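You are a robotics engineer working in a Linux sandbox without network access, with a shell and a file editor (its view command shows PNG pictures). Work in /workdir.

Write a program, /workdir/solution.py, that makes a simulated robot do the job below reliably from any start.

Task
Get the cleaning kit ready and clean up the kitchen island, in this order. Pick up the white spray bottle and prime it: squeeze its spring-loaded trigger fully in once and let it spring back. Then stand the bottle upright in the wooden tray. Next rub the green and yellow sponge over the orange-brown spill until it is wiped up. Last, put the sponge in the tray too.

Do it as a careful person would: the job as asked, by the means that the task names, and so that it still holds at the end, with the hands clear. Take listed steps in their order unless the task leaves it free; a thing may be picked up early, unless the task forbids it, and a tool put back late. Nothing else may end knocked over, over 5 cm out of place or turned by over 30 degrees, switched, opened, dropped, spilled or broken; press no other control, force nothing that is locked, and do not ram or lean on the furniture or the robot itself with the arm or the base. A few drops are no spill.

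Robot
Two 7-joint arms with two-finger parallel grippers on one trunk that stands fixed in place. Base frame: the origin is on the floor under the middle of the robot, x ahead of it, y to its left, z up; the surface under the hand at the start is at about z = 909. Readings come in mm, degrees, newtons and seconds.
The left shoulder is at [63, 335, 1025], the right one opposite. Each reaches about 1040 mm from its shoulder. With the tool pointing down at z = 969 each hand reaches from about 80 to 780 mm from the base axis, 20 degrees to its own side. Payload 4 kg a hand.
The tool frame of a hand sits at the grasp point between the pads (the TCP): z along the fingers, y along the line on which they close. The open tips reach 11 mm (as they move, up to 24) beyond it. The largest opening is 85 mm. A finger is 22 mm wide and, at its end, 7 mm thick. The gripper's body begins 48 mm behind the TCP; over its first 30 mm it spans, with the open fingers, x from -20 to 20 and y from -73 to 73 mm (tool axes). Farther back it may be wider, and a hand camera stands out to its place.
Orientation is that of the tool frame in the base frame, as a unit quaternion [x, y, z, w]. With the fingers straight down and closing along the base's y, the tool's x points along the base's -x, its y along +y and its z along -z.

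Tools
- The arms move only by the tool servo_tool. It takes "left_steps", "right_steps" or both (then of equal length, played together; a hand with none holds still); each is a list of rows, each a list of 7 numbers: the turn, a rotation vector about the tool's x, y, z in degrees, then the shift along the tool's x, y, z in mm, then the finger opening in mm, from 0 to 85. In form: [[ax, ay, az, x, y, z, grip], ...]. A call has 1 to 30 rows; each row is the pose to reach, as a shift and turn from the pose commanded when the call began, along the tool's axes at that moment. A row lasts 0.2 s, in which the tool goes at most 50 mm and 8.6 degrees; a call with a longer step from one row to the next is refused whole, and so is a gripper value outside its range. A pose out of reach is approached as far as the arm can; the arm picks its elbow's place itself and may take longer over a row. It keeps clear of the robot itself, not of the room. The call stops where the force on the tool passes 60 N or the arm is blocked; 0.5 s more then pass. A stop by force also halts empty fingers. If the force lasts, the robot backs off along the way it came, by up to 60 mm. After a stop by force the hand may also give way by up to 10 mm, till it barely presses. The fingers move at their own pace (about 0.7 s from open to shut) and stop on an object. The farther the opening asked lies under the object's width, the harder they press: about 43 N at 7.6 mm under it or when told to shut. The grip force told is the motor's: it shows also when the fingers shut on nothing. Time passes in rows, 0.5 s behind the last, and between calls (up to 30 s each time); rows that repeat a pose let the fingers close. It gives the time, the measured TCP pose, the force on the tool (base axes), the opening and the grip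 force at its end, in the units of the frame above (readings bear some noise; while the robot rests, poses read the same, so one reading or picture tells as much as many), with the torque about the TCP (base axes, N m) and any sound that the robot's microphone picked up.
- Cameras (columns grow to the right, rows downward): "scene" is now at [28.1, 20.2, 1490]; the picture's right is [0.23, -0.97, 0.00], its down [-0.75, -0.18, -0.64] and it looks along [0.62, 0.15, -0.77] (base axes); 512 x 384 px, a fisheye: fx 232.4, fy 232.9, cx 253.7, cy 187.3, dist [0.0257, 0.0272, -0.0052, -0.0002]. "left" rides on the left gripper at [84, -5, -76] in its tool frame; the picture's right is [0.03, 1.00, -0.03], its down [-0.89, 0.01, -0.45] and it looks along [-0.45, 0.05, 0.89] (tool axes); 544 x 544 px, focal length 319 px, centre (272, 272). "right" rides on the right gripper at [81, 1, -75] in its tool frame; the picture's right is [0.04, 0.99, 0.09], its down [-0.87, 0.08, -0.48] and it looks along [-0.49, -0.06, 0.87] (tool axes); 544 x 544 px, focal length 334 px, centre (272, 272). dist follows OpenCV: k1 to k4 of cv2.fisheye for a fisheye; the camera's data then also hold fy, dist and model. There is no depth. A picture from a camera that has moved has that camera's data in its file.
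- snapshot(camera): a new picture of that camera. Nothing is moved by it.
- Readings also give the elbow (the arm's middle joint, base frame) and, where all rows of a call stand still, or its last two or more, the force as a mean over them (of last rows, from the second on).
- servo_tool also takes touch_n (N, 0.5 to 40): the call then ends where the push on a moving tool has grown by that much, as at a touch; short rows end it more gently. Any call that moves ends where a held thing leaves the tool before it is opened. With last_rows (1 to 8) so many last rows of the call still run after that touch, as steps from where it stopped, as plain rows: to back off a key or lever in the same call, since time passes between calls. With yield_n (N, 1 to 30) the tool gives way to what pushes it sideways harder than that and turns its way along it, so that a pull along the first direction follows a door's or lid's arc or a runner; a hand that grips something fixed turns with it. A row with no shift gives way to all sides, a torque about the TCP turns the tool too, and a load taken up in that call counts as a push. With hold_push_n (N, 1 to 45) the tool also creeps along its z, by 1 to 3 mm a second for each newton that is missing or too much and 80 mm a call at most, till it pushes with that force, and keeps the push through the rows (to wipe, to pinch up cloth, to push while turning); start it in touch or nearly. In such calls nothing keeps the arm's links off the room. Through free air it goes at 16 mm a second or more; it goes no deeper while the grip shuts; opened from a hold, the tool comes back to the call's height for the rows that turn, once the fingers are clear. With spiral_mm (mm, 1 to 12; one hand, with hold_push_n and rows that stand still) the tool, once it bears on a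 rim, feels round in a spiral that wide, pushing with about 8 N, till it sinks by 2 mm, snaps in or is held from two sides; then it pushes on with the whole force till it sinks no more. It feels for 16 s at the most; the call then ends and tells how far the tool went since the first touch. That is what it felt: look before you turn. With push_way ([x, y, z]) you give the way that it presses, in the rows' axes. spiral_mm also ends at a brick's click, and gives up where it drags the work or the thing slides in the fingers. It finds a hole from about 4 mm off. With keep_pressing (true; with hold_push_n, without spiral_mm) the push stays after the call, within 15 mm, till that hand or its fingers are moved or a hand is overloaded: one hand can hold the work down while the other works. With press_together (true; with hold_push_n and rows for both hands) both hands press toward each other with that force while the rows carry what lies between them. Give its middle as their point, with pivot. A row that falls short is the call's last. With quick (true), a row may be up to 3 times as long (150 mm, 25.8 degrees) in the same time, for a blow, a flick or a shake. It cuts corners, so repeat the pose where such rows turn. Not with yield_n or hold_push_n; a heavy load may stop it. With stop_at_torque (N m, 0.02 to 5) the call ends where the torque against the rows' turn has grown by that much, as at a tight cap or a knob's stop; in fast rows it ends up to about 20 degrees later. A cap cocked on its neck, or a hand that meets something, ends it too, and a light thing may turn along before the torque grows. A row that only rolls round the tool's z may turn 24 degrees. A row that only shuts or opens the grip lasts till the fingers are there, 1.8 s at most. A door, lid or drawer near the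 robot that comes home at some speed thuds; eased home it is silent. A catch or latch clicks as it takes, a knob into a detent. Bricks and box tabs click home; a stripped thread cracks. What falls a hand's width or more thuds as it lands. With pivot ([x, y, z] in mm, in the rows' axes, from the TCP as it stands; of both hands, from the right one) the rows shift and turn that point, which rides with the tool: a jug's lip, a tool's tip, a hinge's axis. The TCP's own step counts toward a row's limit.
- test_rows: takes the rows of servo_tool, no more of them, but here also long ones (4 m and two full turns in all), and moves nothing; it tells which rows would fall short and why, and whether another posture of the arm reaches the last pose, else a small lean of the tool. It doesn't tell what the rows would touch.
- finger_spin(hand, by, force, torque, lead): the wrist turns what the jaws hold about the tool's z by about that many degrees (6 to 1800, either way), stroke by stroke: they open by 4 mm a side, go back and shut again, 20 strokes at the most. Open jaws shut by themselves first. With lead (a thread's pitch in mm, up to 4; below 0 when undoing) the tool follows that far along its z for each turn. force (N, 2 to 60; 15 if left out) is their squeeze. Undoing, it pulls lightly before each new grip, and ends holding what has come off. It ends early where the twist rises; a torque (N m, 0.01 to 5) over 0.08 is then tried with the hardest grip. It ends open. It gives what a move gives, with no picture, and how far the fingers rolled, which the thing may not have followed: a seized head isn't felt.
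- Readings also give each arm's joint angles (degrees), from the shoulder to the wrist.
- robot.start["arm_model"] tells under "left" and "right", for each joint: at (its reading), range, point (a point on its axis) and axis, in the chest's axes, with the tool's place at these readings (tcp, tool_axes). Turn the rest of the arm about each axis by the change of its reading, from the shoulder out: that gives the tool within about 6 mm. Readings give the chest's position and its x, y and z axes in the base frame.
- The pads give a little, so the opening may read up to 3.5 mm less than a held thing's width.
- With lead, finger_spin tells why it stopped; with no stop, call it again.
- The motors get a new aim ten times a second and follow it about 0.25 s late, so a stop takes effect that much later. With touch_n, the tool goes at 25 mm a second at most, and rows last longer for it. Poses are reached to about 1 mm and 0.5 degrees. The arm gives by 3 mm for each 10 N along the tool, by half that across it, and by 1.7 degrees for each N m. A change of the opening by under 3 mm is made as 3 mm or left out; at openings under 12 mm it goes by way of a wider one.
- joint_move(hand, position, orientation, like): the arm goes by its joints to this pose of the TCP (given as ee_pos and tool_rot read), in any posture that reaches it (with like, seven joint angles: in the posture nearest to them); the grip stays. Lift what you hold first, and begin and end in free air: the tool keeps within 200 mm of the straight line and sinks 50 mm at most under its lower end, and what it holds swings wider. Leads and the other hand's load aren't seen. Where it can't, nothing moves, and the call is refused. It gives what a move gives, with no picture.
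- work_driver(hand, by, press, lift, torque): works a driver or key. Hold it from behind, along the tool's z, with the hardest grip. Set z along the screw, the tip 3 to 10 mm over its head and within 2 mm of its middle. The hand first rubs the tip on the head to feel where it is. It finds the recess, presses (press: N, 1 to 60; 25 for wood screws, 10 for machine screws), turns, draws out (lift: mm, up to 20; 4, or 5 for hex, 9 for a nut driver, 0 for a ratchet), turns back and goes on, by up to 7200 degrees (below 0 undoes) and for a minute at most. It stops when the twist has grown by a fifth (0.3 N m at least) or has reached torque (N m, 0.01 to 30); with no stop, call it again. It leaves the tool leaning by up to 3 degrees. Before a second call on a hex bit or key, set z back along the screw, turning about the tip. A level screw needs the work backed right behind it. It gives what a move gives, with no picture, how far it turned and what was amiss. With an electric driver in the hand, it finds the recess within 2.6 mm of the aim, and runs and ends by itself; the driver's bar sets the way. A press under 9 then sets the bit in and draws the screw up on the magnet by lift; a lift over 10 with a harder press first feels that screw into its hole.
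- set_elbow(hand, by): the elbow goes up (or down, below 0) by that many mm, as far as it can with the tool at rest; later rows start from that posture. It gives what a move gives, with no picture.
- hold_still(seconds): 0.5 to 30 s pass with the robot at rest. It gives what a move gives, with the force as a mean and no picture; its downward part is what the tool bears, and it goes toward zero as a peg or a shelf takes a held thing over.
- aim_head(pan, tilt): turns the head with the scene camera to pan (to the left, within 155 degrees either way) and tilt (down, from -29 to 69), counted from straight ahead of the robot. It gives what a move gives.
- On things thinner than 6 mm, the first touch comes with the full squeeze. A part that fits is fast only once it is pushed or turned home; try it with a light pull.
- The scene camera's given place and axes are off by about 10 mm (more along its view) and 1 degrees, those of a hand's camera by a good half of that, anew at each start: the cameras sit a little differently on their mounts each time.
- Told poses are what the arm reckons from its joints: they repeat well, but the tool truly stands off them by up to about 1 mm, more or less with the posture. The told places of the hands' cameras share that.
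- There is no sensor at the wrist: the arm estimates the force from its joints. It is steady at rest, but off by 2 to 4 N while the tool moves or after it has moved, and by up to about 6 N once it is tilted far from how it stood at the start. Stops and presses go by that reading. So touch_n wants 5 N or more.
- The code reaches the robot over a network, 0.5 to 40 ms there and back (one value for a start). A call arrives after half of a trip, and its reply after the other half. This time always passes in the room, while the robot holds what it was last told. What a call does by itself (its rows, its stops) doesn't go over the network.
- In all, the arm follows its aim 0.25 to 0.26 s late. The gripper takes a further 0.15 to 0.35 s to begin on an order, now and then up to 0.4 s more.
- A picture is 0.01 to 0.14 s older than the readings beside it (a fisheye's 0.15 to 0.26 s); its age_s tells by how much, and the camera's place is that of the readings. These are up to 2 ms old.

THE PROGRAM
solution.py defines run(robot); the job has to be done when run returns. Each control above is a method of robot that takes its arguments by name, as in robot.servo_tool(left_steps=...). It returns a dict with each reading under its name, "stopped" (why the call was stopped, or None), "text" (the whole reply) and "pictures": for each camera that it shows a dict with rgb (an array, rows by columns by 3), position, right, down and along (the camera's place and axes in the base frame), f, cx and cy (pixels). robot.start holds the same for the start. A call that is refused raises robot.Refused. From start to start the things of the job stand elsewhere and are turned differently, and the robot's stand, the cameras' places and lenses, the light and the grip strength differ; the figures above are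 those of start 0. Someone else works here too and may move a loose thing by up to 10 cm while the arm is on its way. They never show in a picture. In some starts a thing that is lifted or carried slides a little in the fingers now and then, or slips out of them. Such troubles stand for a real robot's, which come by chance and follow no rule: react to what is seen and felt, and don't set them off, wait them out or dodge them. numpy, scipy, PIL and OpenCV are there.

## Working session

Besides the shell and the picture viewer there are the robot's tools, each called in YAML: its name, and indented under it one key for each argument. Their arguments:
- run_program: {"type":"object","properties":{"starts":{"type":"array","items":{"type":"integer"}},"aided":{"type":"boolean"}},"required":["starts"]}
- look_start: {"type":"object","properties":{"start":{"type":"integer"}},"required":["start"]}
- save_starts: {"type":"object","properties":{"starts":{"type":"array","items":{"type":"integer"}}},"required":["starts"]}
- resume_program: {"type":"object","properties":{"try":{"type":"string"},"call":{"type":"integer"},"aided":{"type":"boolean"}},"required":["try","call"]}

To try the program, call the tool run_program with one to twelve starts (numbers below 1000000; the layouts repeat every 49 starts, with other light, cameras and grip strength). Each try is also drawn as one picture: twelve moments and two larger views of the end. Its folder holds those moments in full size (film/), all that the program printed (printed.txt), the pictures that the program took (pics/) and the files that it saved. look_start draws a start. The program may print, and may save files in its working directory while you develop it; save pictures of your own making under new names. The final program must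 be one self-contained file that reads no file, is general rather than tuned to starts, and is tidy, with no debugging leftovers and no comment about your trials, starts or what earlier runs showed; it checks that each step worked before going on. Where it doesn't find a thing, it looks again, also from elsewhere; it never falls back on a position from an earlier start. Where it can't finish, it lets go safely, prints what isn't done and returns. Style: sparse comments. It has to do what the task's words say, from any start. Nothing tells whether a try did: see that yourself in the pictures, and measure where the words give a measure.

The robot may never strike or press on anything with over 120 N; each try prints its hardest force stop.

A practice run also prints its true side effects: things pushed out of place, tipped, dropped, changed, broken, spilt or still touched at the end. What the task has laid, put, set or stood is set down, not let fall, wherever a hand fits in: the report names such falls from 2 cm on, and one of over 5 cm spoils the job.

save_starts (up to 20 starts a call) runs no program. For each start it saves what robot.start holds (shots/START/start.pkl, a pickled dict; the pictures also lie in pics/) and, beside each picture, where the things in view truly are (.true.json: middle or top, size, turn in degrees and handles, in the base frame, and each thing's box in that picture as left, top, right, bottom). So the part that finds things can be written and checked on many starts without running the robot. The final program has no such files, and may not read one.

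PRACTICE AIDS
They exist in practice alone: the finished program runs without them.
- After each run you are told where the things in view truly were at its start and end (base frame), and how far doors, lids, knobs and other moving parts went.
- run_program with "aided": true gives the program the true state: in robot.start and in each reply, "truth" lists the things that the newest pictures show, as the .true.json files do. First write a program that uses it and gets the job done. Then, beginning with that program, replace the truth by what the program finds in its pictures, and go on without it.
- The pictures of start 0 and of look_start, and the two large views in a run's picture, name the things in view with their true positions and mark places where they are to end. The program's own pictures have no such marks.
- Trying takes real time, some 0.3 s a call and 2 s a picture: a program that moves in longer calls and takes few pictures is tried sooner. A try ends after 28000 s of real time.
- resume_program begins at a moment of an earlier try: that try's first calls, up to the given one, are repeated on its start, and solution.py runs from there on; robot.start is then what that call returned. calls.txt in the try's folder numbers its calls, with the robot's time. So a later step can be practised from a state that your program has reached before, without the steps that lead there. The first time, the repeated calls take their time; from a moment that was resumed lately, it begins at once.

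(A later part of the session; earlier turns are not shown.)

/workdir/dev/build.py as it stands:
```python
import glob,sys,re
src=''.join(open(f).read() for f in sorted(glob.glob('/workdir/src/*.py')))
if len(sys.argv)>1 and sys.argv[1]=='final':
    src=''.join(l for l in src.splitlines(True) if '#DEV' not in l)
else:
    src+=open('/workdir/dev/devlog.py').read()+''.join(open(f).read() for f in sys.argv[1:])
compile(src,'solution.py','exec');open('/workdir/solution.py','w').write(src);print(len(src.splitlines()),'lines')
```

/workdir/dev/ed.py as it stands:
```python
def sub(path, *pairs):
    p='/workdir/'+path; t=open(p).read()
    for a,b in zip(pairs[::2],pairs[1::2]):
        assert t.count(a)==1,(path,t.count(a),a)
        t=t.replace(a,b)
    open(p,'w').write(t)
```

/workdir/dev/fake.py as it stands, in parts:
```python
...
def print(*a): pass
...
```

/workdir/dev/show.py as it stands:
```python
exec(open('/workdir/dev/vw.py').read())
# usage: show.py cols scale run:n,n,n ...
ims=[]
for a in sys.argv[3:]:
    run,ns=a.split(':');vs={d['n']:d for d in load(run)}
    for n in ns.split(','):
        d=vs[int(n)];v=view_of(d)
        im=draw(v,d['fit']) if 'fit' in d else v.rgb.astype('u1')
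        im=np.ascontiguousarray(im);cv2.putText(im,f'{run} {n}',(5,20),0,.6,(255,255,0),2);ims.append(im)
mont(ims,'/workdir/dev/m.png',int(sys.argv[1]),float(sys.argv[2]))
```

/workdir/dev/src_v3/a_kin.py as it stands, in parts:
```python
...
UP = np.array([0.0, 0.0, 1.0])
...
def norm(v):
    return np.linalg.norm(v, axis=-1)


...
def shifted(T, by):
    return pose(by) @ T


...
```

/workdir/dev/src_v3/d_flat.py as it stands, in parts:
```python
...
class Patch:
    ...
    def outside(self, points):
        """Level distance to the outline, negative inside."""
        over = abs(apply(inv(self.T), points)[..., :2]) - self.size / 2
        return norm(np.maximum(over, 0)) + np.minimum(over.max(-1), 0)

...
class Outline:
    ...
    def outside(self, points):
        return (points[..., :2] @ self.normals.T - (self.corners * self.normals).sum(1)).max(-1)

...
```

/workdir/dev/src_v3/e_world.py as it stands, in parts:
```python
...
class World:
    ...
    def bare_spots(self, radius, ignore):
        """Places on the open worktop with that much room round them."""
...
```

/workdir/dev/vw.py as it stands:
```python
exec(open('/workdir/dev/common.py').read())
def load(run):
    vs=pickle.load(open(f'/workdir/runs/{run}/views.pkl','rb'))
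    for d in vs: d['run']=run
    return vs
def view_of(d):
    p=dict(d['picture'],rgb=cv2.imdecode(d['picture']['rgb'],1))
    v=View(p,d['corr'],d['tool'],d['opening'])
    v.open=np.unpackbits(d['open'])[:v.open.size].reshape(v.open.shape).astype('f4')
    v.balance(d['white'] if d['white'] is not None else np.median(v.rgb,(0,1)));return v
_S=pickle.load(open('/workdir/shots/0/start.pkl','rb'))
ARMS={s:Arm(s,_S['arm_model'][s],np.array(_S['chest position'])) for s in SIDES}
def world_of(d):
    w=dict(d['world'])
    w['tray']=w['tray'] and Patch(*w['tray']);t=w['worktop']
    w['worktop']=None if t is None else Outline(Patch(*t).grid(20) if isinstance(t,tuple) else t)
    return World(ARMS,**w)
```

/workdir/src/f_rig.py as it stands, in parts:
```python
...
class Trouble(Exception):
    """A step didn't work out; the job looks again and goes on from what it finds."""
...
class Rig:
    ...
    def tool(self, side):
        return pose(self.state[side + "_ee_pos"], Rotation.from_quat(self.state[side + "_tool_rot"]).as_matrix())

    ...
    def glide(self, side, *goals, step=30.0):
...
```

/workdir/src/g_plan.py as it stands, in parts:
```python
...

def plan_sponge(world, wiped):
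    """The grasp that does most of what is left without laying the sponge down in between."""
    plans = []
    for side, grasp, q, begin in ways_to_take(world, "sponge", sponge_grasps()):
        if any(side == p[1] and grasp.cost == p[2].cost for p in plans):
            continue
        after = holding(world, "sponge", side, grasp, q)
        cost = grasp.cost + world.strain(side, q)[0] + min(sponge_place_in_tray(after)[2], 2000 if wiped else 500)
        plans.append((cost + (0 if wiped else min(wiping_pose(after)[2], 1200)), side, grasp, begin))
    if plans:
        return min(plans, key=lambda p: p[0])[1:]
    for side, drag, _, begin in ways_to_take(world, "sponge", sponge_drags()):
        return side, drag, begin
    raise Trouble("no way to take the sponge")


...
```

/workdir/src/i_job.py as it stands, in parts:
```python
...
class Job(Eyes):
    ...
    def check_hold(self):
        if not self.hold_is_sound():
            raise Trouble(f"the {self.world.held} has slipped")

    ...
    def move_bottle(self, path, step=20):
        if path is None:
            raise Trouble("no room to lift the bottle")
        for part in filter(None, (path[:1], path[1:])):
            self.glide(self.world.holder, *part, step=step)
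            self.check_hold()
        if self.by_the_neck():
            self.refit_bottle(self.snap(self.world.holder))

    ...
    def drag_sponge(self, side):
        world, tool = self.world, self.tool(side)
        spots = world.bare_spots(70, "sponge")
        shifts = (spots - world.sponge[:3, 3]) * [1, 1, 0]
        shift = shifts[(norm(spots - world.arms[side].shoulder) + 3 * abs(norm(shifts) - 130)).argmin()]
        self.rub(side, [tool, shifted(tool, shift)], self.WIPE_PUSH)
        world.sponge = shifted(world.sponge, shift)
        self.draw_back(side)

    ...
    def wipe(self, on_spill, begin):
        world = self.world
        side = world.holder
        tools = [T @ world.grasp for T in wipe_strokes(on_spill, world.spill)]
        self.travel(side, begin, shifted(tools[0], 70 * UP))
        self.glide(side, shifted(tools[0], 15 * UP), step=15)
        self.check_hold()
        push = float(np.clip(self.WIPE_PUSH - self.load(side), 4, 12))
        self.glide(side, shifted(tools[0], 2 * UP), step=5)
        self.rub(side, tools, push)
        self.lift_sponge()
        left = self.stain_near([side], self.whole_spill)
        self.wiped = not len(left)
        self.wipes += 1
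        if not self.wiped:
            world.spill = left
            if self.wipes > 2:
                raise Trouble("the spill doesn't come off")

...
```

run_program:
  starts: [115,116,117,118,121,122,123,124,125,126,128,130]
  aided: true

```text
start 115: the program ran to its end; ended at 331 s after 161 calls; force stops 0; side effects: none; picture: runs/022_start115/film.png
truly, at the start (base frame, mm): spray bottle middle [863.0, -146.0, 1040.0], turned 41.0 degrees; spray bottle trigger middle [836.0, -171.0, 1130.0], turned to -0.0 degrees (shut 0.0, open 20.0); serving tray top [499.0, 440.0, 914.0], turned 137.0 degrees; sponge middle [604.0, -101.0, 921.0]; middle island unit drawer middle [449.0, 32.0, 782.0], slid to 0.0 (shut 0.0, open 475.0); wooden tray middle [499.0, 440.0, 931.0], turned 137.0 degrees
truly, at the end (base frame, mm): spray bottle middle [477.0, 488.0, 1049.0], turned -166.0 degrees; serving tray top [499.0, 440.0, 914.0], turned 137.0 degrees; sponge middle [569.0, 351.0, 931.0]
truly, parts that move: spray bottle trigger turns from 0 (shut) to 20 (open) degrees: -0 at the start, -0 to 20 on the way, -0 at the end; middle island unit drawer slides from 0 (shut) to 475 (open) mm: 0 at the start, 0 to 0 on the way, 0 at the end; far island unit drawer slides from 0 (shut) to 475 (open) mm: 0 at the start, 0 to 0 on the way, 0 at the end
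EVENTS ['E', 'G']
Setback: the bottle has slipped
Setback: the sponge has slipped
All done.

start 116: the program ran to its end; ended at 333 s after 157 calls; force stops 0; side effects: none; picture: runs/022_start116/film.png
truly, at the start (base frame, mm): spray bottle middle [532.0, -99.0, 1045.0], turned -27.0 degrees; spray bottle trigger middle [499.0, -82.0, 1135.0], turned to -0.0 degrees (shut 0.0, open 20.0); serving tray top [709.0, 408.0, 920.0], turned -30.0 degrees; sponge middle [385.0, 130.0, 926.0]; middle island unit drawer middle [474.0, -5.0, 787.0], slid to 0.0 (shut 0.0, open 475.0)
truly, at the end (base frame, mm): spray bottle middle [812.0, 395.0, 1055.0], turned -31.0 degrees; spray bottle trigger middle [780.0, 414.0, 1145.0], turned to -0.0 degrees (shut 0.0, open 20.0); serving tray top [709.0, 408.0, 920.0], turned -30.0 degrees; sponge middle [649.0, 465.0, 936.0]
truly, parts that move: spray bottle trigger turns from 0 (shut) to 20 (open) degrees: -0 at the start, -0 to 20 on the way, -0 at the end; middle island unit drawer slides from 0 (shut) to 475 (open) mm: 0 at the start, 0 to 0 on the way, 0 at the end; near island unit drawer slides from 0 (shut) to 475 (open) mm: 0 at the start, 0 to 0 on the way, 0 at the end; far island unit drawer slides from 0 (shut) to 475 (open) mm: 0 at the start, 0 to 0 on the way, 0 at the end
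EVENTS ['D', 'F']
Setback: the bottle doesn't sit in the hand as it did
Setback: the sponge has slipped
All done.

start 117: the program ran to its end; ended at 269 s after 134 calls; force stops 0; side effects: none; picture: runs/022_start117/film.png
truly, at the start (base frame, mm): spray bottle middle [574.0, -130.0, 1040.0], turned -96.0 degrees; spray bottle trigger middle [579.0, -93.0, 1130.0], turned to -0.0 degrees (shut 0.0, open 20.0); serving tray top [844.0, 374.0, 915.0], turned -31.0 degrees; sponge middle [458.0, -67.0, 922.0]
truly, at the end (base frame, mm): spray bottle middle [894.0, 295.0, 1050.0], turned -3.0 degrees; spray bottle trigger middle [857.0, 297.0, 1140.0], turned to -0.0 degrees (shut 0.0, open 20.0); serving tray top [844.0, 374.0, 915.0], turned -31.0 degrees; sponge middle [776.0, 442.0, 931.0]
truly, parts that move: spray bottle trigger turns from 0 (shut) to 20 (open) degrees: -0 at the start, -0 to 20 on the way, -0 at the end; middle island unit drawer slides from 0 (shut) to 475 (open) mm: 0 at the start, 0 to 0 on the way, 0 at the end; near island unit drawer slides from 0 (shut) to 475 (open) mm: 0 at the start, 0 to 0 on the way, 0 at the end; far island unit drawer slides from 0 (shut) to 475 (open) mm: 0 at the start, 0 to 0 on the way, 0 at the end
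EVENTS ['A', 'B', 'C']
Setback: the bottle has moved
Setback: the sponge has moved
All done.

start 118: the program ran to its end; ended at 304 s after 150 calls; force stops 0; side effects: none; picture: runs/022_start118/film.png
truly, at the start (base frame, mm): spray bottle middle [710.0, 131.0, 1052.0], turned 179.0 degrees; serving tray top [564.0, 641.0, 926.0], turned 91.0 degrees; sponge middle [605.0, -66.0, 933.0]; wooden tray middle [564.0, 641.0, 944.0], turned 91.0 degrees
truly, at the end (base frame, mm): spray bottle middle [552.0, 756.0, 1061.0], turned 164.0 degrees; serving tray top [564.0, 641.0, 926.0], turned 91.0 degrees; sponge middle [591.0, 541.0, 943.0]
truly, parts that move: far island unit drawer slides from 0 (shut) to 475 (open) mm: 0 at the start, 0 to 0 on the way, 0 at the end; middle island unit drawer slides from 0 (shut) to 475 (open) mm: 0 at the start, 0 to 0 on the way, 0 at the end; spray bottle trigger turns from 0 (shut) to 20 (open) degrees: -0 at the start, -0 to 20 on the way, -0 at the end; near island unit drawer slides from 0 (shut) to 475 (open) mm: 0 at the start, 0 to 0 on the way, 0 at the end
EVENTS ['E', 'G']
Setback: the bottle didn't touch down where it should
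Setback: the sponge has slipped
All done.

start 121: the program ran to its end; ended at 322 s after 165 calls; force stops 0; side effects: none; picture: runs/022_start121/film.png
truly, at the start (base frame, mm): spray bottle middle [681.0, 11.0, 1054.0], turned 162.0 degrees; sponge middle [497.0, 27.0, 935.0]
truly, at the end (base frame, mm): spray bottle middle [815.0, 561.0, 1062.0], turned -163.0 degrees; serving tray top [733.0, 487.0, 927.0], turned -158.0 degrees; sponge middle [689.0, 430.0, 943.0]
truly, parts that move: far island unit drawer slides from 0 (shut) to 475 (open) mm: 0 at the start, 0 to 0 on the way, 0 at the end; middle island unit drawer slides from 0 (shut) to 475 (open) mm: 0 at the start, 0 to 0 on the way, 0 at the end; spray bottle trigger turns from 0 (shut) to 20 (open) degrees: -0 at the start, -0 to 20 on the way, -0 at the end; near island unit drawer slides from 0 (shut) to 475 (open) mm: 0 at the start, 0 to 0 on the way, 0 at the end
EVENTS ['D', 'F']
Setback: the bottle doesn't sit in the hand as it did
Setback: the sponge has slipped
All done.

start 122: the program ran to its end; ended at 296 s after 143 calls; force stops 0; side effects: none; picture: runs/022_start122/film.png
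truly, at the start (base frame, mm): spray bottle middle [854.0, 183.0, 1041.0], turned 101.0 degrees; serving tray top [603.0, 339.0, 915.0], turned -82.0 degrees; sponge middle [599.0, -102.0, 922.0]; wooden tray middle [603.0, 339.0, 931.0], turned -82.0 degrees
truly, at the end (base frame, mm): spray bottle middle [572.0, 437.0, 1050.0], turned 135.0 degrees; serving tray top [603.0, 339.0, 915.0], turned -82.0 degrees; sponge middle [585.0, 239.0, 931.0]
truly, parts that move: far island unit drawer slides from 0 (shut) to 475 (open) mm: 0 at the start, 0 to 0 on the way, 0 at the end; middle island unit drawer slides from 0 (shut) to 475 (open) mm: 0 at the start, 0 to 0 on the way, 0 at the end; spray bottle trigger turns from 0 (shut) to 20 (open) degrees: -0 at the start, -0 to 20 on the way, -0 at the end; near island unit drawer slides from 0 (shut) to 475 (open) mm: 0 at the start, 0 to 0 on the way, 0 at the end
EVENTS ['A', 'B', 'C']
Setback: the bottle has moved
Setback: the sponge has moved
All done.

start 123: the program ran to its end; ended at 621 s after 306 calls; force stops 0; side effects: serving tray was pushed out of place; picture: runs/022_start123/film.png
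truly, at the start (base frame, mm): spray bottle middle [808.0, 72.0, 1036.0], turned 102.0 degrees; serving tray top [665.0, 433.0, 910.0], turned -89.0 degrees; sponge middle [474.0, 30.0, 917.0]; wooden tray middle [665.0, 433.0, 925.0], turned -89.0 degrees
truly, at the end (base frame, mm): spray bottle middle [571.0, 547.0, 1045.0], turned 153.0 degrees; spray bottle trigger middle [604.0, 530.0, 1135.0], turned to -0.0 degrees (shut 0.0, open 20.0); serving tray top [580.0, 472.0, 910.0], turned -93.0 degrees; sponge middle [606.0, 358.0, 926.0]
truly, parts that move: spray bottle trigger turns from 0 (shut) to 20 (open) degrees: -0 at the start, -0 to 20 on the way, -0 at the end; far island unit drawer slides from 0 (shut) to 475 (open) mm: 0 at the start, 0 to 0 on the way, 0 at the end; middle island unit drawer slides from 0 (shut) to 475 (open) mm: 0 at the start, 0 to 0 on the way, 0 at the end; near island unit drawer slides from 0 (shut) to 475 (open) mm: 0 at the start, 0 to 0 on the way, 0 at the end
EVENTS ['D', 'F']
Setback: no place to stand the bottle
Setback: the sponge has slipped
Setback: the sponge isn't where it seemed to be
Setback: the sponge has moved
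Setback: the left hand fell short: out of reach
Setback: the sponge has moved
Setback: the sponge has moved
Setback: the sponge has moved
Setback: the sponge has moved
Setback: the sponge has moved
Setback: the sponge has moved
Setback: the sponge has moved
Setback: the sponge has moved
Setback: the sponge has moved
All done.

start 124: the program ran to its end; ended at 435 s after 207 calls; force stops 0; side effects: none; picture: runs/022_start124/film.png
truly, at the start (base frame, mm): spray bottle middle [645.0, -104.0, 1041.0], turned -34.0 degrees; spray bottle trigger middle [615.0, -83.0, 1131.0], turned to -0.0 degrees (shut 0.0, open 20.0); serving tray top [612.0, 463.0, 915.0], turned -36.0 degrees; sponge middle [427.0, -4.0, 922.0]; middle island unit drawer middle [456.0, -48.0, 783.0], slid to 0.0 (shut 0.0, open 475.0)
truly, at the end (base frame, mm): spray bottle middle [750.0, 440.0, 1050.0], turned -149.0 degrees; serving tray top [619.0, 479.0, 915.0], turned -33.0 degrees; sponge middle [544.0, 483.0, 931.0]
truly, parts that move: spray bottle trigger turns from 0 (shut) to 20 (open) degrees: -0 at the start, -0 to 20 on the way, -0 at the end; middle island unit drawer slides from 0 (shut) to 475 (open) mm: 0 at the start, 0 to 0 on the way, 0 at the end; far island unit drawer slides from 0 (shut) to 475 (open) mm: 0 at the start, 0 to 0 on the way, 0 at the end
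EVENTS ['E', 'G']
Setback: the bottle has slipped
Setback: the sponge has slipped
All done.

start 125: the program ran to its end; ended at 280 s after 143 calls; force stops 0; side effects: none; picture: runs/022_start125/film.png
truly, at the start (base frame, mm): spray bottle middle [589.0, 14.0, 1042.0], turned 56.0 degrees; spray bottle trigger middle [568.0, -16.0, 1132.0], turned to -0.0 degrees (shut 0.0, open 20.0); serving tray top [498.0, 415.0, 916.0], turned 177.0 degrees; sponge middle [438.0, 63.0, 923.0]; wooden tray middle [498.0, 415.0, 931.0], turned 177.0 degrees; middle island unit drawer middle [601.0, 134.0, 784.0], slid to 0.0 (shut 0.0, open 475.0)
truly, at the end (base frame, mm): spray bottle middle [577.0, 371.0, 1050.0], turned 75.0 degrees; spray bottle trigger middle [567.0, 336.0, 1141.0], turned to -0.0 degrees (shut 0.0, open 20.0); serving tray top [498.0, 415.0, 916.0], turned 177.0 degrees; sponge middle [393.0, 387.0, 932.0]
truly, parts that move: spray bottle trigger turns from 0 (shut) to 20 (open) degrees: -0 at the start, -0 to 20 on the way, -0 at the end; middle island unit drawer slides from 0 (shut) to 475 (open) mm: 0 at the start, 0 to 0 on the way, 0 at the end; far island unit drawer slides from 0 (shut) to 475 (open) mm: 0 at the start, 0 to 0 on the way, 0 at the end; near island unit drawer slides from 0 (shut) to 475 (open) mm: 0 at the start, 0 to 0 on the way, 0 at the end
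EVENTS ['D', 'F']
Setback: the bottle doesn't sit in the hand as it did
Setback: the sponge has slipped
All done.

start 126: the program ran to its end; ended at 284 s after 132 calls; force stops 0; side effects: none; picture: runs/022_start126/film.png
truly, at the start (base frame, mm): spray bottle middle [833.0, -210.0, 1053.0], turned 121.0 degrees; sponge middle [494.0, -144.0, 935.0]; wooden tray middle [665.0, 474.0, 943.0], turned 13.0 degrees
truly, at the end (base frame, mm): spray bottle middle [772.0, 478.0, 1062.0], turned 135.0 degrees; spray bottle trigger middle [798.0, 452.0, 1152.0], turned to -0.0 degrees (shut 0.0, open 20.0); serving tray top [665.0, 474.0, 927.0], turned 13.0 degrees; sponge middle [600.0, 480.0, 943.0]
truly, parts that move: spray bottle trigger turns from 0 (shut) to 20 (open) degrees: -0 at the start, -0 to 20 on the way, -0 at the end; middle island unit drawer slides from 0 (shut) to 475 (open) mm: 0 at the start, 0 to 0 on the way, 0 at the end; near island unit drawer slides from 0 (shut) to 475 (open) mm: 0 at the start, 0 to 0 on the way, 0 at the end; far island unit drawer slides from 0 (shut) to 475 (open) mm: 0 at the start, 0 to 0 on the way, 0 at the end
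EVENTS ['D', 'F']
Setback: the sponge has slipped
All done.

start 128: the program ran to its end; ended at 316 s after 154 calls; force stops 0; side effects: none; picture: runs/022_start128/film.png
truly, at the start (base frame, mm): spray bottle middle [701.0, 68.0, 1050.0], turned -82.0 degrees; serving tray top [556.0, 549.0, 923.0], turned 108.0 degrees; sponge middle [524.0, 238.0, 931.0]
truly, at the end (base frame, mm): spray bottle middle [505.0, 651.0, 1058.0], turned -17.0 degrees; spray bottle trigger middle [469.0, 662.0, 1149.0], turned to -0.0 degrees (shut 0.0, open 20.0); serving tray top [556.0, 549.0, 923.0], turned 108.0 degrees; sponge middle [610.0, 455.0, 940.0]
truly, parts that move: spray bottle trigger turns from 0 (shut) to 20 (open) degrees: -0 at the start, -0 to 20 on the way, -0 at the end; far island unit drawer slides from 0 (shut) to 475 (open) mm: 0 at the start, 0 to 0 on the way, 0 at the end; middle island unit drawer slides from 0 (shut) to 475 (open) mm: 0 at the start, 0 to 0 on the way, 0 at the end; near island unit drawer slides from 0 (shut) to 475 (open) mm: 0 at the start, 0 to 0 on the way, 0 at the end
EVENTS ['D', 'F']
Setback: the bottle doesn't sit in the hand as it did
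Setback: the sponge has slipped
All done.

start 130: the program ran to its end; ended at 322 s after 163 calls; force stops 0; side effects: none; picture: runs/022_start130/film.png
truly, at the start (base frame, mm): spray bottle middle [551.0, -209.0, 1039.0], turned 108.0 degrees; spray bottle trigger middle [563.0, -244.0, 1130.0], turned to -0.0 degrees (shut 0.0, open 20.0); serving tray top [813.0, 295.0, 914.0], turned 57.0 degrees; sponge middle [467.0, -11.0, 921.0]
truly, at the end (base frame, mm): spray bottle middle [861.0, 400.0, 1049.0], turned 151.0 degrees; spray bottle trigger middle [893.0, 382.0, 1140.0], turned to -0.0 degrees (shut 0.0, open 20.0); serving tray top [813.0, 295.0, 914.0], turned 57.0 degrees; sponge middle [776.0, 277.0, 931.0]
truly, parts that move: spray bottle trigger turns from 0 (shut) to 20 (open) degrees: -0 at the start, -0 to 20 on the way, -0 at the end; middle island unit drawer slides from 0 (shut) to 475 (open) mm: 0 at the start, 0 to 0 on the way, 0 at the end; far island unit drawer slides from 0 (shut) to 475 (open) mm: 0 at the start, 0 to 0 on the way, 0 at the end; near island unit drawer slides from 0 (shut) to 475 (open) mm: 0 at the start, 0 to 0 on the way, 0 at the end
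EVENTS ['D', 'F']
Setback: the bottle doesn't sit in the hand as it did
Setback: the sponge has slipped
All done.
```

```bash
cd /workdir && grep -E "EVENT|TROUBLE|truth|tray watch|plan |sponge B|sponge approach|lowered|bottle (study|refit)" runs/022_start123/log.txt | sed 's/B \[[^]]*\] e \[[^]]*\]//; s/\] \[4.*//' | cut -c1-170 | head -62
```

```text
 28    56 bottle study [807.6 74.3 899.0] 103.15 0.02 fit 0.94 err [0.2 -0.1 -2.2 1.1 0.0 0.0]
 28    56 plan left [10.0 -0.0 80.0] [-1.0 0.0 -0.2] [-13.0 59.7 1.5 43.1 102.5 -87.8 -77.4]
 40    83 EVENT F
 42    86 TROUBLE no place to stand the bottle
 43    86 truth [('spray bottle', [751.0, 93.0, 1036.0], 103.0, 0), ('sponge', [474.0, 30.0, 917.0], None, None)]
 49   100 bottle refit [764.2 129.9 982.2] 122.15 0.46 fit 0.88 err [-0.4 -0.2 -2.0 1.1 0.5 0.0]
 51   102 bottle refit [758.6 127.8 983.3] 125.60 1.38 fit 0.80 err [-3.1 -1.7 -1.0 4.6 1.4 0.0]
 53   105 bottle refit [760.6 126.9 982.5] 119.17 1.45 fit 0.85 err [-2.1 -1.6 -1.7 -1.8 1.4 0.0]
 66   132 tray watch [0.0 0.0] 0.00
 67   137 lowered [-0.3 -0.5 -0.4]
 71   144 bottle study [644.9 526.0 910.3] 137.52 0.01 fit 0.87 err [0.8 0.3 0.1 0.5 0.0 0.0]
 78   162 sponge  S [473.3 29.7 103.2] e [-0.7 -0.3] T [661.4 432.9 91.2] e [-3.6 -0.1
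 78   162 plan left [4.7 -0.0 33.0] [-0.4 0.0 -0.9] [24.1 14.4 3.5 92.5 -23.6 61.2 65.3]
 83   176 sponge approach [0.5 0.9 0.0] 0.88
 85   178 sponge approach [0.1 0.3 0.0] 0.88
 89   186 EVENT D
 92   191 TROUBLE the sponge has slipped
 93   191 truth [('spray bottle', [646.0, 524.0, 1045.0], 137.0, 0), ('sponge', [709.0, -160.0, 917.0], None, None)]
103   208 sponge  S [594.0 430.3 98.4] e [0.0 0.3] T [661.4 432.9 91.2] e [-3.6 -0.1
103   208 plan left [-6.7 2.4 56.6] [0.6 -0.2 -0.8] [14.8 28.4 -1.8 75.6 41.1 82.5 -102.8]
106   216 sponge approach None 0.90
117   240 TROUBLE the sponge isn't where it seemed to be
118   240 truth [('spray bottle', [593.0, 555.0, 1045.0], 134.0, 0), ('sponge', [692.0, 459.0, 941.0], None, None)]
128   263 sponge  S [694.1 447.4 92.4] e [2.1 -11.6] T [661.4 432.9 91.2] e [67.4 -37.1
128   263 plan left [-6.5 0.0 32.4] [0.6 0.0 -0.8] [8.5 53.6 0.5 28.4 33.9 102.6 -94.3]
131   276 sponge approach None 0.68
131   276 TROUBLE the sponge has moved
132   276 truth [('spray bottle', [586.0, 544.0, 1045.0], 153.0, 0), ('sponge', [692.0, 459.0, 941.0], None, None)]
133   277 TROUBLE the left hand fell short: out of reach
134   277 truth [('spray bottle', [586.0, 544.0, 1045.0], 153.0, 0), ('sponge', [692.0, 459.0, 941.0], None, None)]
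142   295 sponge  S [691.7 458.4 91.7] e [-0.3 -0.6] T [661.4 432.9 91.2] e [67.4 -37.1
142   295 plan left [-8.1 0.0 31.1] [0.7 0.0 -0.7] [18.6 54.2 23.8 36.4 24.8 95.8 -93.4]
145   304 sponge approach None 0.77
147   306 sponge approach None 0.74
147   306 TROUBLE the sponge has moved
148   306 truth [('spray bottle', [586.0, 544.0, 1045.0], 153.0, 0), ('sponge', [692.0, 459.0, 941.0], None, None)]
157   327 sponge  S [691.8 457.4 92.7] e [-0.2 -1.6] T [661.4 432.9 91.2] e [67.4 -37.1
157   327 plan left [-8.1 0.0 31.1] [0.7 0.0 -0.7] [18.1 55.3 23.7 33.8 24.7 97.7 -93.6]
160   336 sponge approach None 0.77
162   338 sponge approach None 0.73
162   338 TROUBLE the sponge has moved
163   338 truth [('spray bottle', [586.0, 544.0, 1045.0], 153.0, 0), ('sponge', [692.0, 459.0, 941.0], None, None)]
172   359 sponge  S [692.1 457.5 92.3] e [0.1 -1.5] T [661.4 432.9 91.2] e [67.4 -37.1
172   359 plan left [-8.1 0.0 31.1] [0.7 0.0 -0.7] [18.3 55.0 23.7 34.7 24.7 97.0 -93.5]
175   368 sponge approach None 0.78
177   370 sponge approach None 0.74
177   370 TROUBLE the sponge has moved
178   370 truth [('spray bottle', [586.0, 544.0, 1045.0], 153.0, 0), ('sponge', [692.0, 459.0, 941.0], None, None)]
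184   383 sponge  S [689.6 464.2 92.4] e [-2.4 5.2] T [661.4 432.9 91.2] e [67.4 -37.1
184   383 plan left [-8.1 0.0 31.1] [0.7 0.0 -0.7] [11.4 53.8 0.2 35.7 43.1 99.9 -99.6]
186   386 sponge approach None 0.76
188   388 sponge approach None 0.74
188   388 TROUBLE the sponge has moved
189   388 truth [('spray bottle', [586.0, 544.0, 1045.0], 153.0, 0), ('sponge', [692.0, 459.0, 941.0], None, None)]
198   404 sponge  S [691.9 457.3 92.5] e [-0.1 -1.7] T [661.4 432.9 91.2] e [67.4 -37.1
198   404 plan left [-8.1 0.0 31.1] [0.7 0.0 -0.7] [18.2 55.1 23.7 34.3 24.7 97.3 -93.5]
201   413 sponge approach None 0.77
203   415 sponge approach None 0.74
203   415 TROUBLE the sponge has moved
204   415 truth [('spray bottle', [586.0, 544.0, 1045.0], 153.0, 0), ('sponge', [692.0, 459.0, 941.0], None, None)]
213   435 sponge  S [691.9 457.4 92.4] e [-0.1 -1.6] T [661.4 432.9 91.2] e [67.4 -37.1
213   435 plan left [-8.1 0.0 31.1] [0.7 0.0 -0.7] [18.3 55.1 23.7 34.4 24.7 97.2 -93.5]
```

View /workdir/runs/022_start123/film.png

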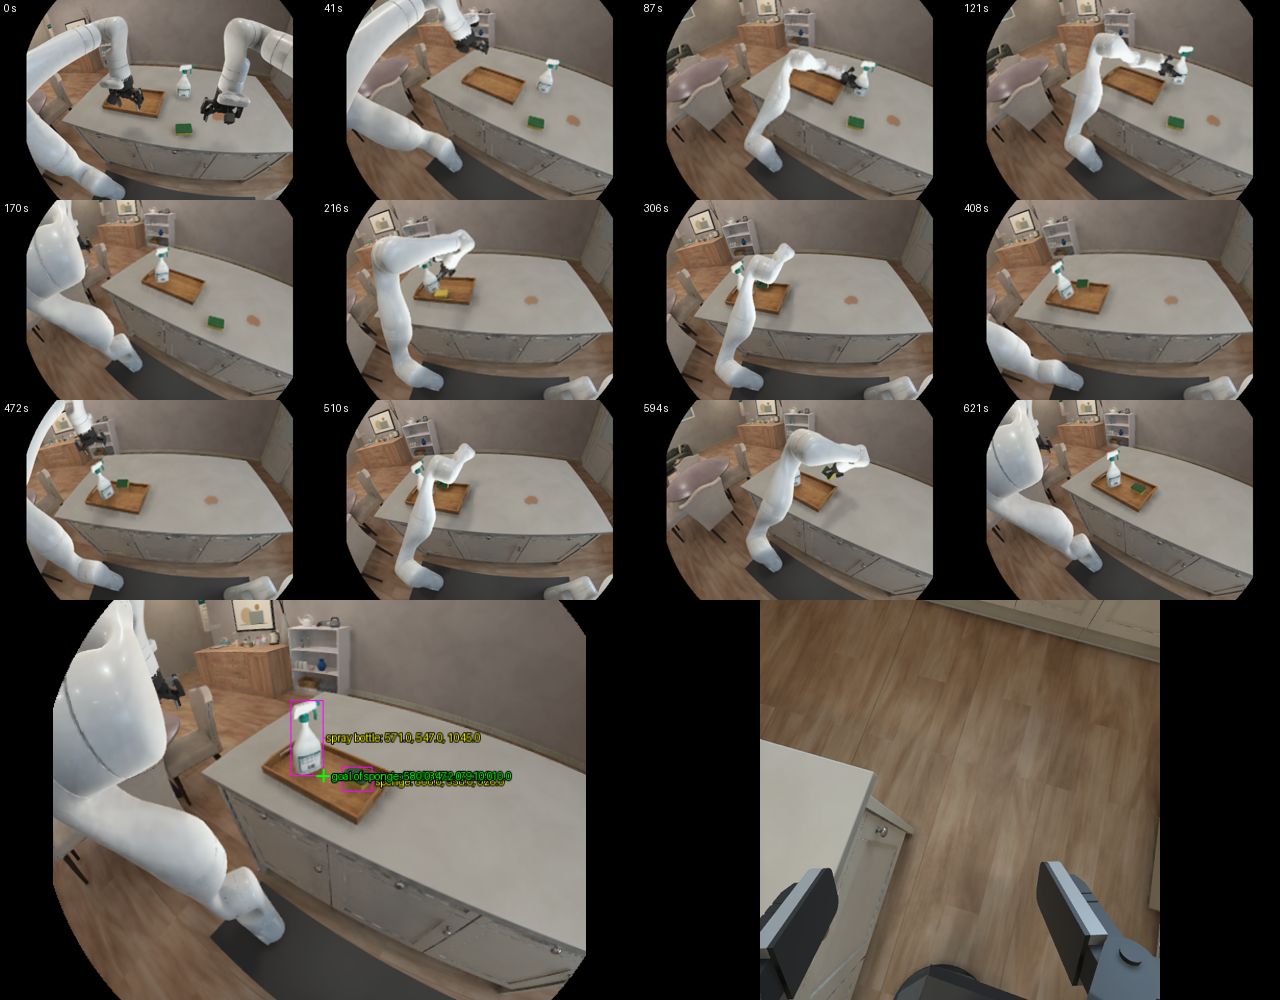

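```bash
cd /workdir && awk '$1>=86 && $1<=112' runs/022_start123/log.txt | cut -c1-170; python3 dev/show.py 4 0.6 022_start123:93,100,103,106; grep -E "EVENT|TROUBLE|truth|tray watch|plan |lowered|bottle (study|refit)" runs/022_start124/log.txt | cut -c1-150 | sed -n 6,40p
```

```text
 86   179   . servo l [473.2 35.1 933.1] q [22, 24, -2, 103, -28, 40, 72] w 84.70 0.10 F [-0.4 1.6 1.3]  
 87   180   . servo l [473.9 35.5 935.8] q [22, 24, -2, 103, -28, 40, 72] w 41.50 7.50 F [-1.2 1.7 4.8]  
 87   180 STEP handle_sponge
 88   182   . servo l [473.5 35.7 1003.6] q [23, 19, -1, 96, -23, 51, 65] w 41.10 5.00 F [-0.6 1.1 -0.2]  
 89   186   . joint l [688.8 -157.2 1005.5] q [39, 58, 1, 23, 2, 74, -8] w 41.10 6.00 F [-0.3 0.8 0.0]  
 89   186 EVENT D
 90   188   . servo l [688.8 -157.1 1005.4] q [39, 58, 1, 23, 2, 74, -8] w 75.10 0.10 F [-0.3 0.8 0.1]  
 91   189   . servo l [688.9 -157.1 1005.4] q [39, 58, 1, 23, 2, 74, -8] w 40.50 0.20 F [-0.3 0.8 0.1]  
 92   191   . servo l [689.3 -158.0 952.9] q [39, 58, -1, 34, 5, 64, -11] w 40.50 0.90 F [0.1 1.5 2.4]  
 92   191 TROUBLE the sponge has slipped
 93   191 load true-assumed [16.3 1.2 -16.0] yaw 29.67 tilt None SLID
 93   191 truth [('spray bottle', [646.0, 524.0, 1045.0], 137.0, 0), ('sponge', [709.0, -160.0, 917.0], None, None)]
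 93   191 STEP recover
 94   192   . servo l [689.3 -158.1 951.9] q [39, 58, -1, 34, 5, 64, -11] w 40.50 0.50 F [0.1 1.4 2.8]  
 95   193   . servo l [689.0 -158.0 950.9] q [39, 58, -1, 34, 5, 63, -11] w 76.20 0.10 F [0.3 0.7 0.5]  
 96   196   . servo l [646.9 -134.5 1115.0] q [39, 51, -1, 17, 5, 87, -9] w 76.20 0.10 F [-0.6 0.7 -1.2]  
 97   198   . servo l [647.6 -134.6 1116.3] q [39, 52, -1, 16, 5, 88, -9] w 84.70 0.00 F [-1.0 1.0 -0.1]  
 98   201   . joint l [634.1 493.6 1259.5] q [-14, 20, 0, 48, 1, 81, -4] w 84.70 0.00 F [-1.1 0.8 0.0]  
 99   204   . joint l [197.7 705.4 1293.9] q [-67, -10, 2, 79, 0, 75, 0] w 84.70 0.00 F [0.5 -0.7 -0.7]  !! heard: thud 
 99   204 STEP take_sponge
101   205 survey B [644.9 526.0 137.5] e [-1.1 2.0] S [612.0 428.0 90.0] e [18.0 -2.0] T [661.4 432.9 91.2] e [-3.6 -0.1] [445.0 251.5] spill [638.1 -203.4] level 900.41
102   208   . joint l [489.0 401.9 1071.2] q [-13, -4, -2, 117, -3, 32, 5] w 84.70 0.00 F [-1.2 1.0 -0.4]  
103   208 sponge B [644.9 526.0 137.5] e [-1.1 2.0] S [594.0 430.3 98.4] e [0.0 0.3] T [661.4 432.9 91.2] e [-3.6 -0.1] [445.0 251.5] spill [638.1 -203.4] level 900.41
103   208 plan left [-6.7 2.4 56.6] [0.6 -0.2 -0.8] [14.8 28.4 -1.8 75.6 41.1 82.5 -102.8]
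104   215   . joint l [584.7 386.4 1081.1] q [13, 28, -3, 75, 41, 82, -103] w 84.70 0.10 F [-1.0 -1.3 -0.4]  
105   216   . servo l [584.7 385.9 1081.6] q [13, 28, -3, 75, 41, 82, -103] w 20.10 0.00 F [-0.9 -1.2 -0.6]  
106   216 sponge approach None 0.90
107   219   . servo l [592.6 422.7 966.0] q [11, 34, 0, 88, 45, 66, -112] w 20.10 0.00 F [0.5 -2.0 1.1]  
108   222   . servo l [452.4 528.1 961.6] q [3, 17, 5, 118, 54, 47, -116] w 20.10 2.80 F [4.7 -3.6 6.8] {'hold_push_n': 7.0} 
109   224   . servo l [449.1 529.8 1053.7] q [2, 9, 3, 108, 45, 60, -99] w 19.00 0.00 F [0.0 -0.9 -1.4]  
110   226   . servo l [449.1 529.9 1052.6] q [2, 9, 3, 108, 45, 60, -99] w 85.30 0.00 F [0.0 -0.8 -1.4]  
110   226 STEP take_sponge
111   228   . joint l [405.0 418.0 1080.3] q [10, -1, -4, 112, 37, 67, -95] w 85.30 0.00 F [-0.5 -0.3 0.1]  
 58   123 EVENT G
 64   131 TROUBLE the bottle has slipped
 65   131 truth [('spray bottle', [695.0, 221.0, 1044.0], -30.0, 6), ('sponge', [427.0, -4.0, 922.0], None, None)]
 69   142 lowered [0.2 -0.0 0.4]
 73   149 bottle study [755.3 169.9 907.8] -29.35 0.09 fit 0.83 err [-2.1 1.0 1.6 0.7 0.1 0.0]
 73   149 plan right [1.4 -7.9 189.0] [-0.2 1.0 -0.1] [-8.1 49.8 -31.3 79.4 91.4 -48.1 -49.9]
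 89   186 bottle refit [657.1 -24.2 995.0] -150.38 0.89 fit 0.84 err [0.2 -1.5 -1.2 -1.4 -0.1 0.0]
 91   189 tray watch [12.0 8.0] 4.00
 92   195 lowered [0.1 -0.1 -2.3]
100   220 bottle study [653.9 -23.0 905.9] -146.96 0.02 fit 0.82 err [1.0 -0.7 -0.3 2.0 0.0 0.0]
100   220 plan left [6.1 -5.1 189.0] [-0.8 0.6 -0.1] [59.0 25.3 -4.3 124.4 -61.0 -71.4 27.3]
114   247 bottle refit [737.3 415.3 991.8] -146.40 0.36 fit 0.89 err [0.6 0.0 0.6 -0.4 0.4 0.0]
116   248 tray watch [12.0 12.0] 4.00
119   251 bottle refit [749.5 437.8 995.1] -150.49 0.24 fit 0.91 err [0.1 -0.0 0.9 -0.5 0.2 0.0]
121   253 tray watch [0.0 0.0] 0.00
122   259 lowered [0.1 0.3 -0.4]
127   267 bottle study [748.6 439.1 915.1] -149.80 0.01 fit 0.77 err [0.8 0.4 -0.1 -0.8 0.0 0.0]
133   282 plan left [-4.7 0.0 33.0] [0.4 0.0 -0.9] [58.2 18.2 -2.4 86.1 25.4 71.6 -83.6]
146   311 tray watch [4.0 0.0] 0.00
147   317 lowered [0.2 0.1 3.3]
152   323 plan left [-4.7 0.0 33.0] [0.4 0.0 -0.9] [44.6 7.7 -1.2 99.8 3.4 48.7 -7.7]
169   360 EVENT E
172   367 TROUBLE the sponge has slipped
173   367 truth [('spray bottle', [750.0, 440.0, 1050.0], -149.0, 0), ('sponge', [395.0, -163.0, 922.0], None, None)]
183   385 plan left [0.0 -0.0 31.7] [-0.0 0.0 -1.0] [55.8 42.9 0.3 39.0 -0.2 98.1 0.2]
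193   402 tray watch [0.0 0.0] 0.00
194   408 lowered [0.9 0.1 1.2]
203   426 bottle study [749.0 438.7 913.4] -149.14 0.03 fit 0.87 err [1.2 0.0 -1.8 -0.1 0.0 0.0]
207   435 tray watch [0.0 0.0] 0.00Traceback (most recent call last):
  File "/workdir/dev/show.py", line 7, in <module>
    d=vs[int(n)];v=view_of(d)
      ~~^^^^^^^^
KeyError: 100
```

View /workdir/dev/m.png

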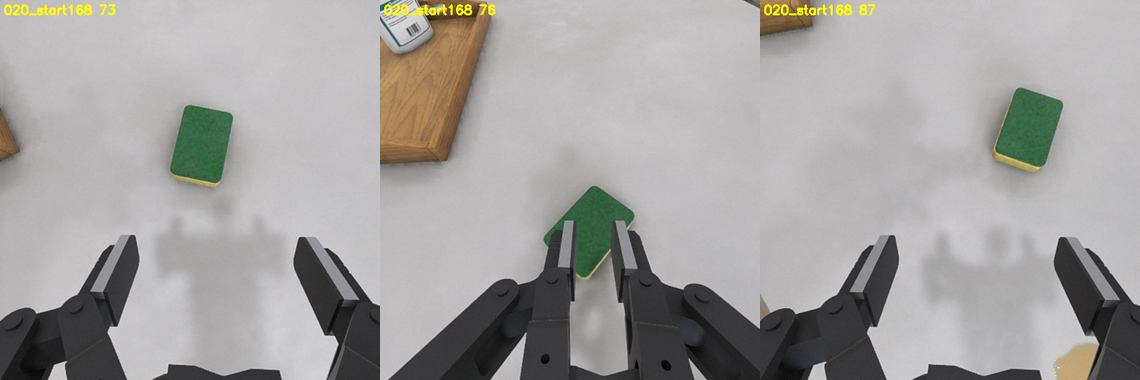

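```bash
cd /workdir && cat > /tmp/r.py <<'E'

def run(robot):
    ims=[]
    for c in ('left','scene'):
        r=robot.snapshot(camera=c); ims.append(cv2.resize(r['pictures'][c]['rgb'],(544,480)))
        print([(t['name'],t.get('centre')) for t in r.get('truth',[]) if t['name']=='sponge'])
    cv2.imwrite('both.png',np.hstack(ims)[...,::-1])
E
python3 dev/build.py /tmp/r.py
```

```text
2098 lines
```

resume_program:
  try: "022_start123"
  call: 97
  aided: true

```text
start 123: the program ran to its end; ended at 197 s after 2 calls; force stops 0; side effects: sponge was laid on the spill, not wiped over it; sponge was let fall 5 cm into its place; picture: runs/023_start123/film.png
truly, at the start (base frame, mm): spray bottle middle [808.0, 72.0, 1036.0], turned 102.0 degrees; serving tray top [665.0, 433.0, 910.0], turned -89.0 degrees; sponge middle [474.0, 30.0, 917.0]; wooden tray middle [665.0, 433.0, 925.0], turned -89.0 degrees
truly, at the end (base frame, mm): spray bottle middle [645.0, 525.0, 1045.0], turned 137.0 degrees; sponge middle [695.0, -173.0, 917.0]; middle island unit drawer middle [608.0, 75.0, 778.0], slid to 0.0 (shut 0.0, open 475.0)
truly, parts that move: far island unit drawer slides from 0 (shut) to 475 (open) mm: 0 at the start, 0 to 0 on the way, 0 at the end; middle island unit drawer slides from 0 (shut) to 475 (open) mm: 0 at the start, 0 to 0 on the way, 0 at the end; near island unit drawer slides from 0 (shut) to 475 (open) mm: 0 at the start, 0 to 0 on the way, 0 at the end
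[('sponge', [695.0, -173.0, 917.0])]
[('sponge', [695.0, -173.0, 917.0])]
```

```bash
cd /workdir && python3 - <<'E'
import sys; sys.path.insert(0,'dev')
from ed import sub
sub('src/g_plan.py','''def plan_sponge(world, wiped):''','''def drag_shift(world, side):
    """A shift of the sponge over the open worktop, toward that arm."""
    at, spots = world.sponge[:3, 3], world.bare_spots(70, "sponge")
    shifts = (spots - at) * [1, 1, 0]
    room = world.tray.outside(at + np.linspace(0, shifts, 8))
    clear = (room.min(0) > np.clip(room[0] - 3, 25, 65)) & (norm(shifts) < 200)
    cost = norm(spots - world.arms[side].shoulder) + 3 * abs(norm(shifts) - 130)
    return shifts[clear][cost[clear].argmin()] if clear.any() else None


def plan_sponge(world, wiped):''','''        return side, drag, begin
''','''        if drag_shift(world, side) is not None:
            return side, drag, begin
''')
sub('src/i_job.py','''        world, tool = self.world, self.tool(side)
        spots = world.bare_spots(70, "sponge")
        shifts = (spots - world.sponge[:3, 3]) * [1, 1, 0]
        shift = shifts[(norm(spots - world.arms[side].shoulder) + 3 * abs(norm(shifts) - 130)).argmin()]
''','''        world, tool, shift = self.world, self.tool(side), drag_shift(self.world, side)
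        if shift is None:
            raise Trouble("no room to draw the sponge nearer")
''','''        self.glide(side, shifted(tools[0], 15 * UP), step=15)
        self.check_hold()
''','''        self.check_hold()
        self.glide(side, shifted(tools[0], 15 * UP), step=15)
''')
E
python3 dev/build.py; export OMP_NUM_THREADS=1; nohup python3 dev/fake.py 600 1000 1 > /tmp/f1.txt 2>&1 &
cd /workdir; export OMP_NUM_THREADS=1; nohup python3 dev/fake.py 1000 1300 0.5 bottle > /tmp/f2.txt 2>&1 &
```

```text
2101 lines
```

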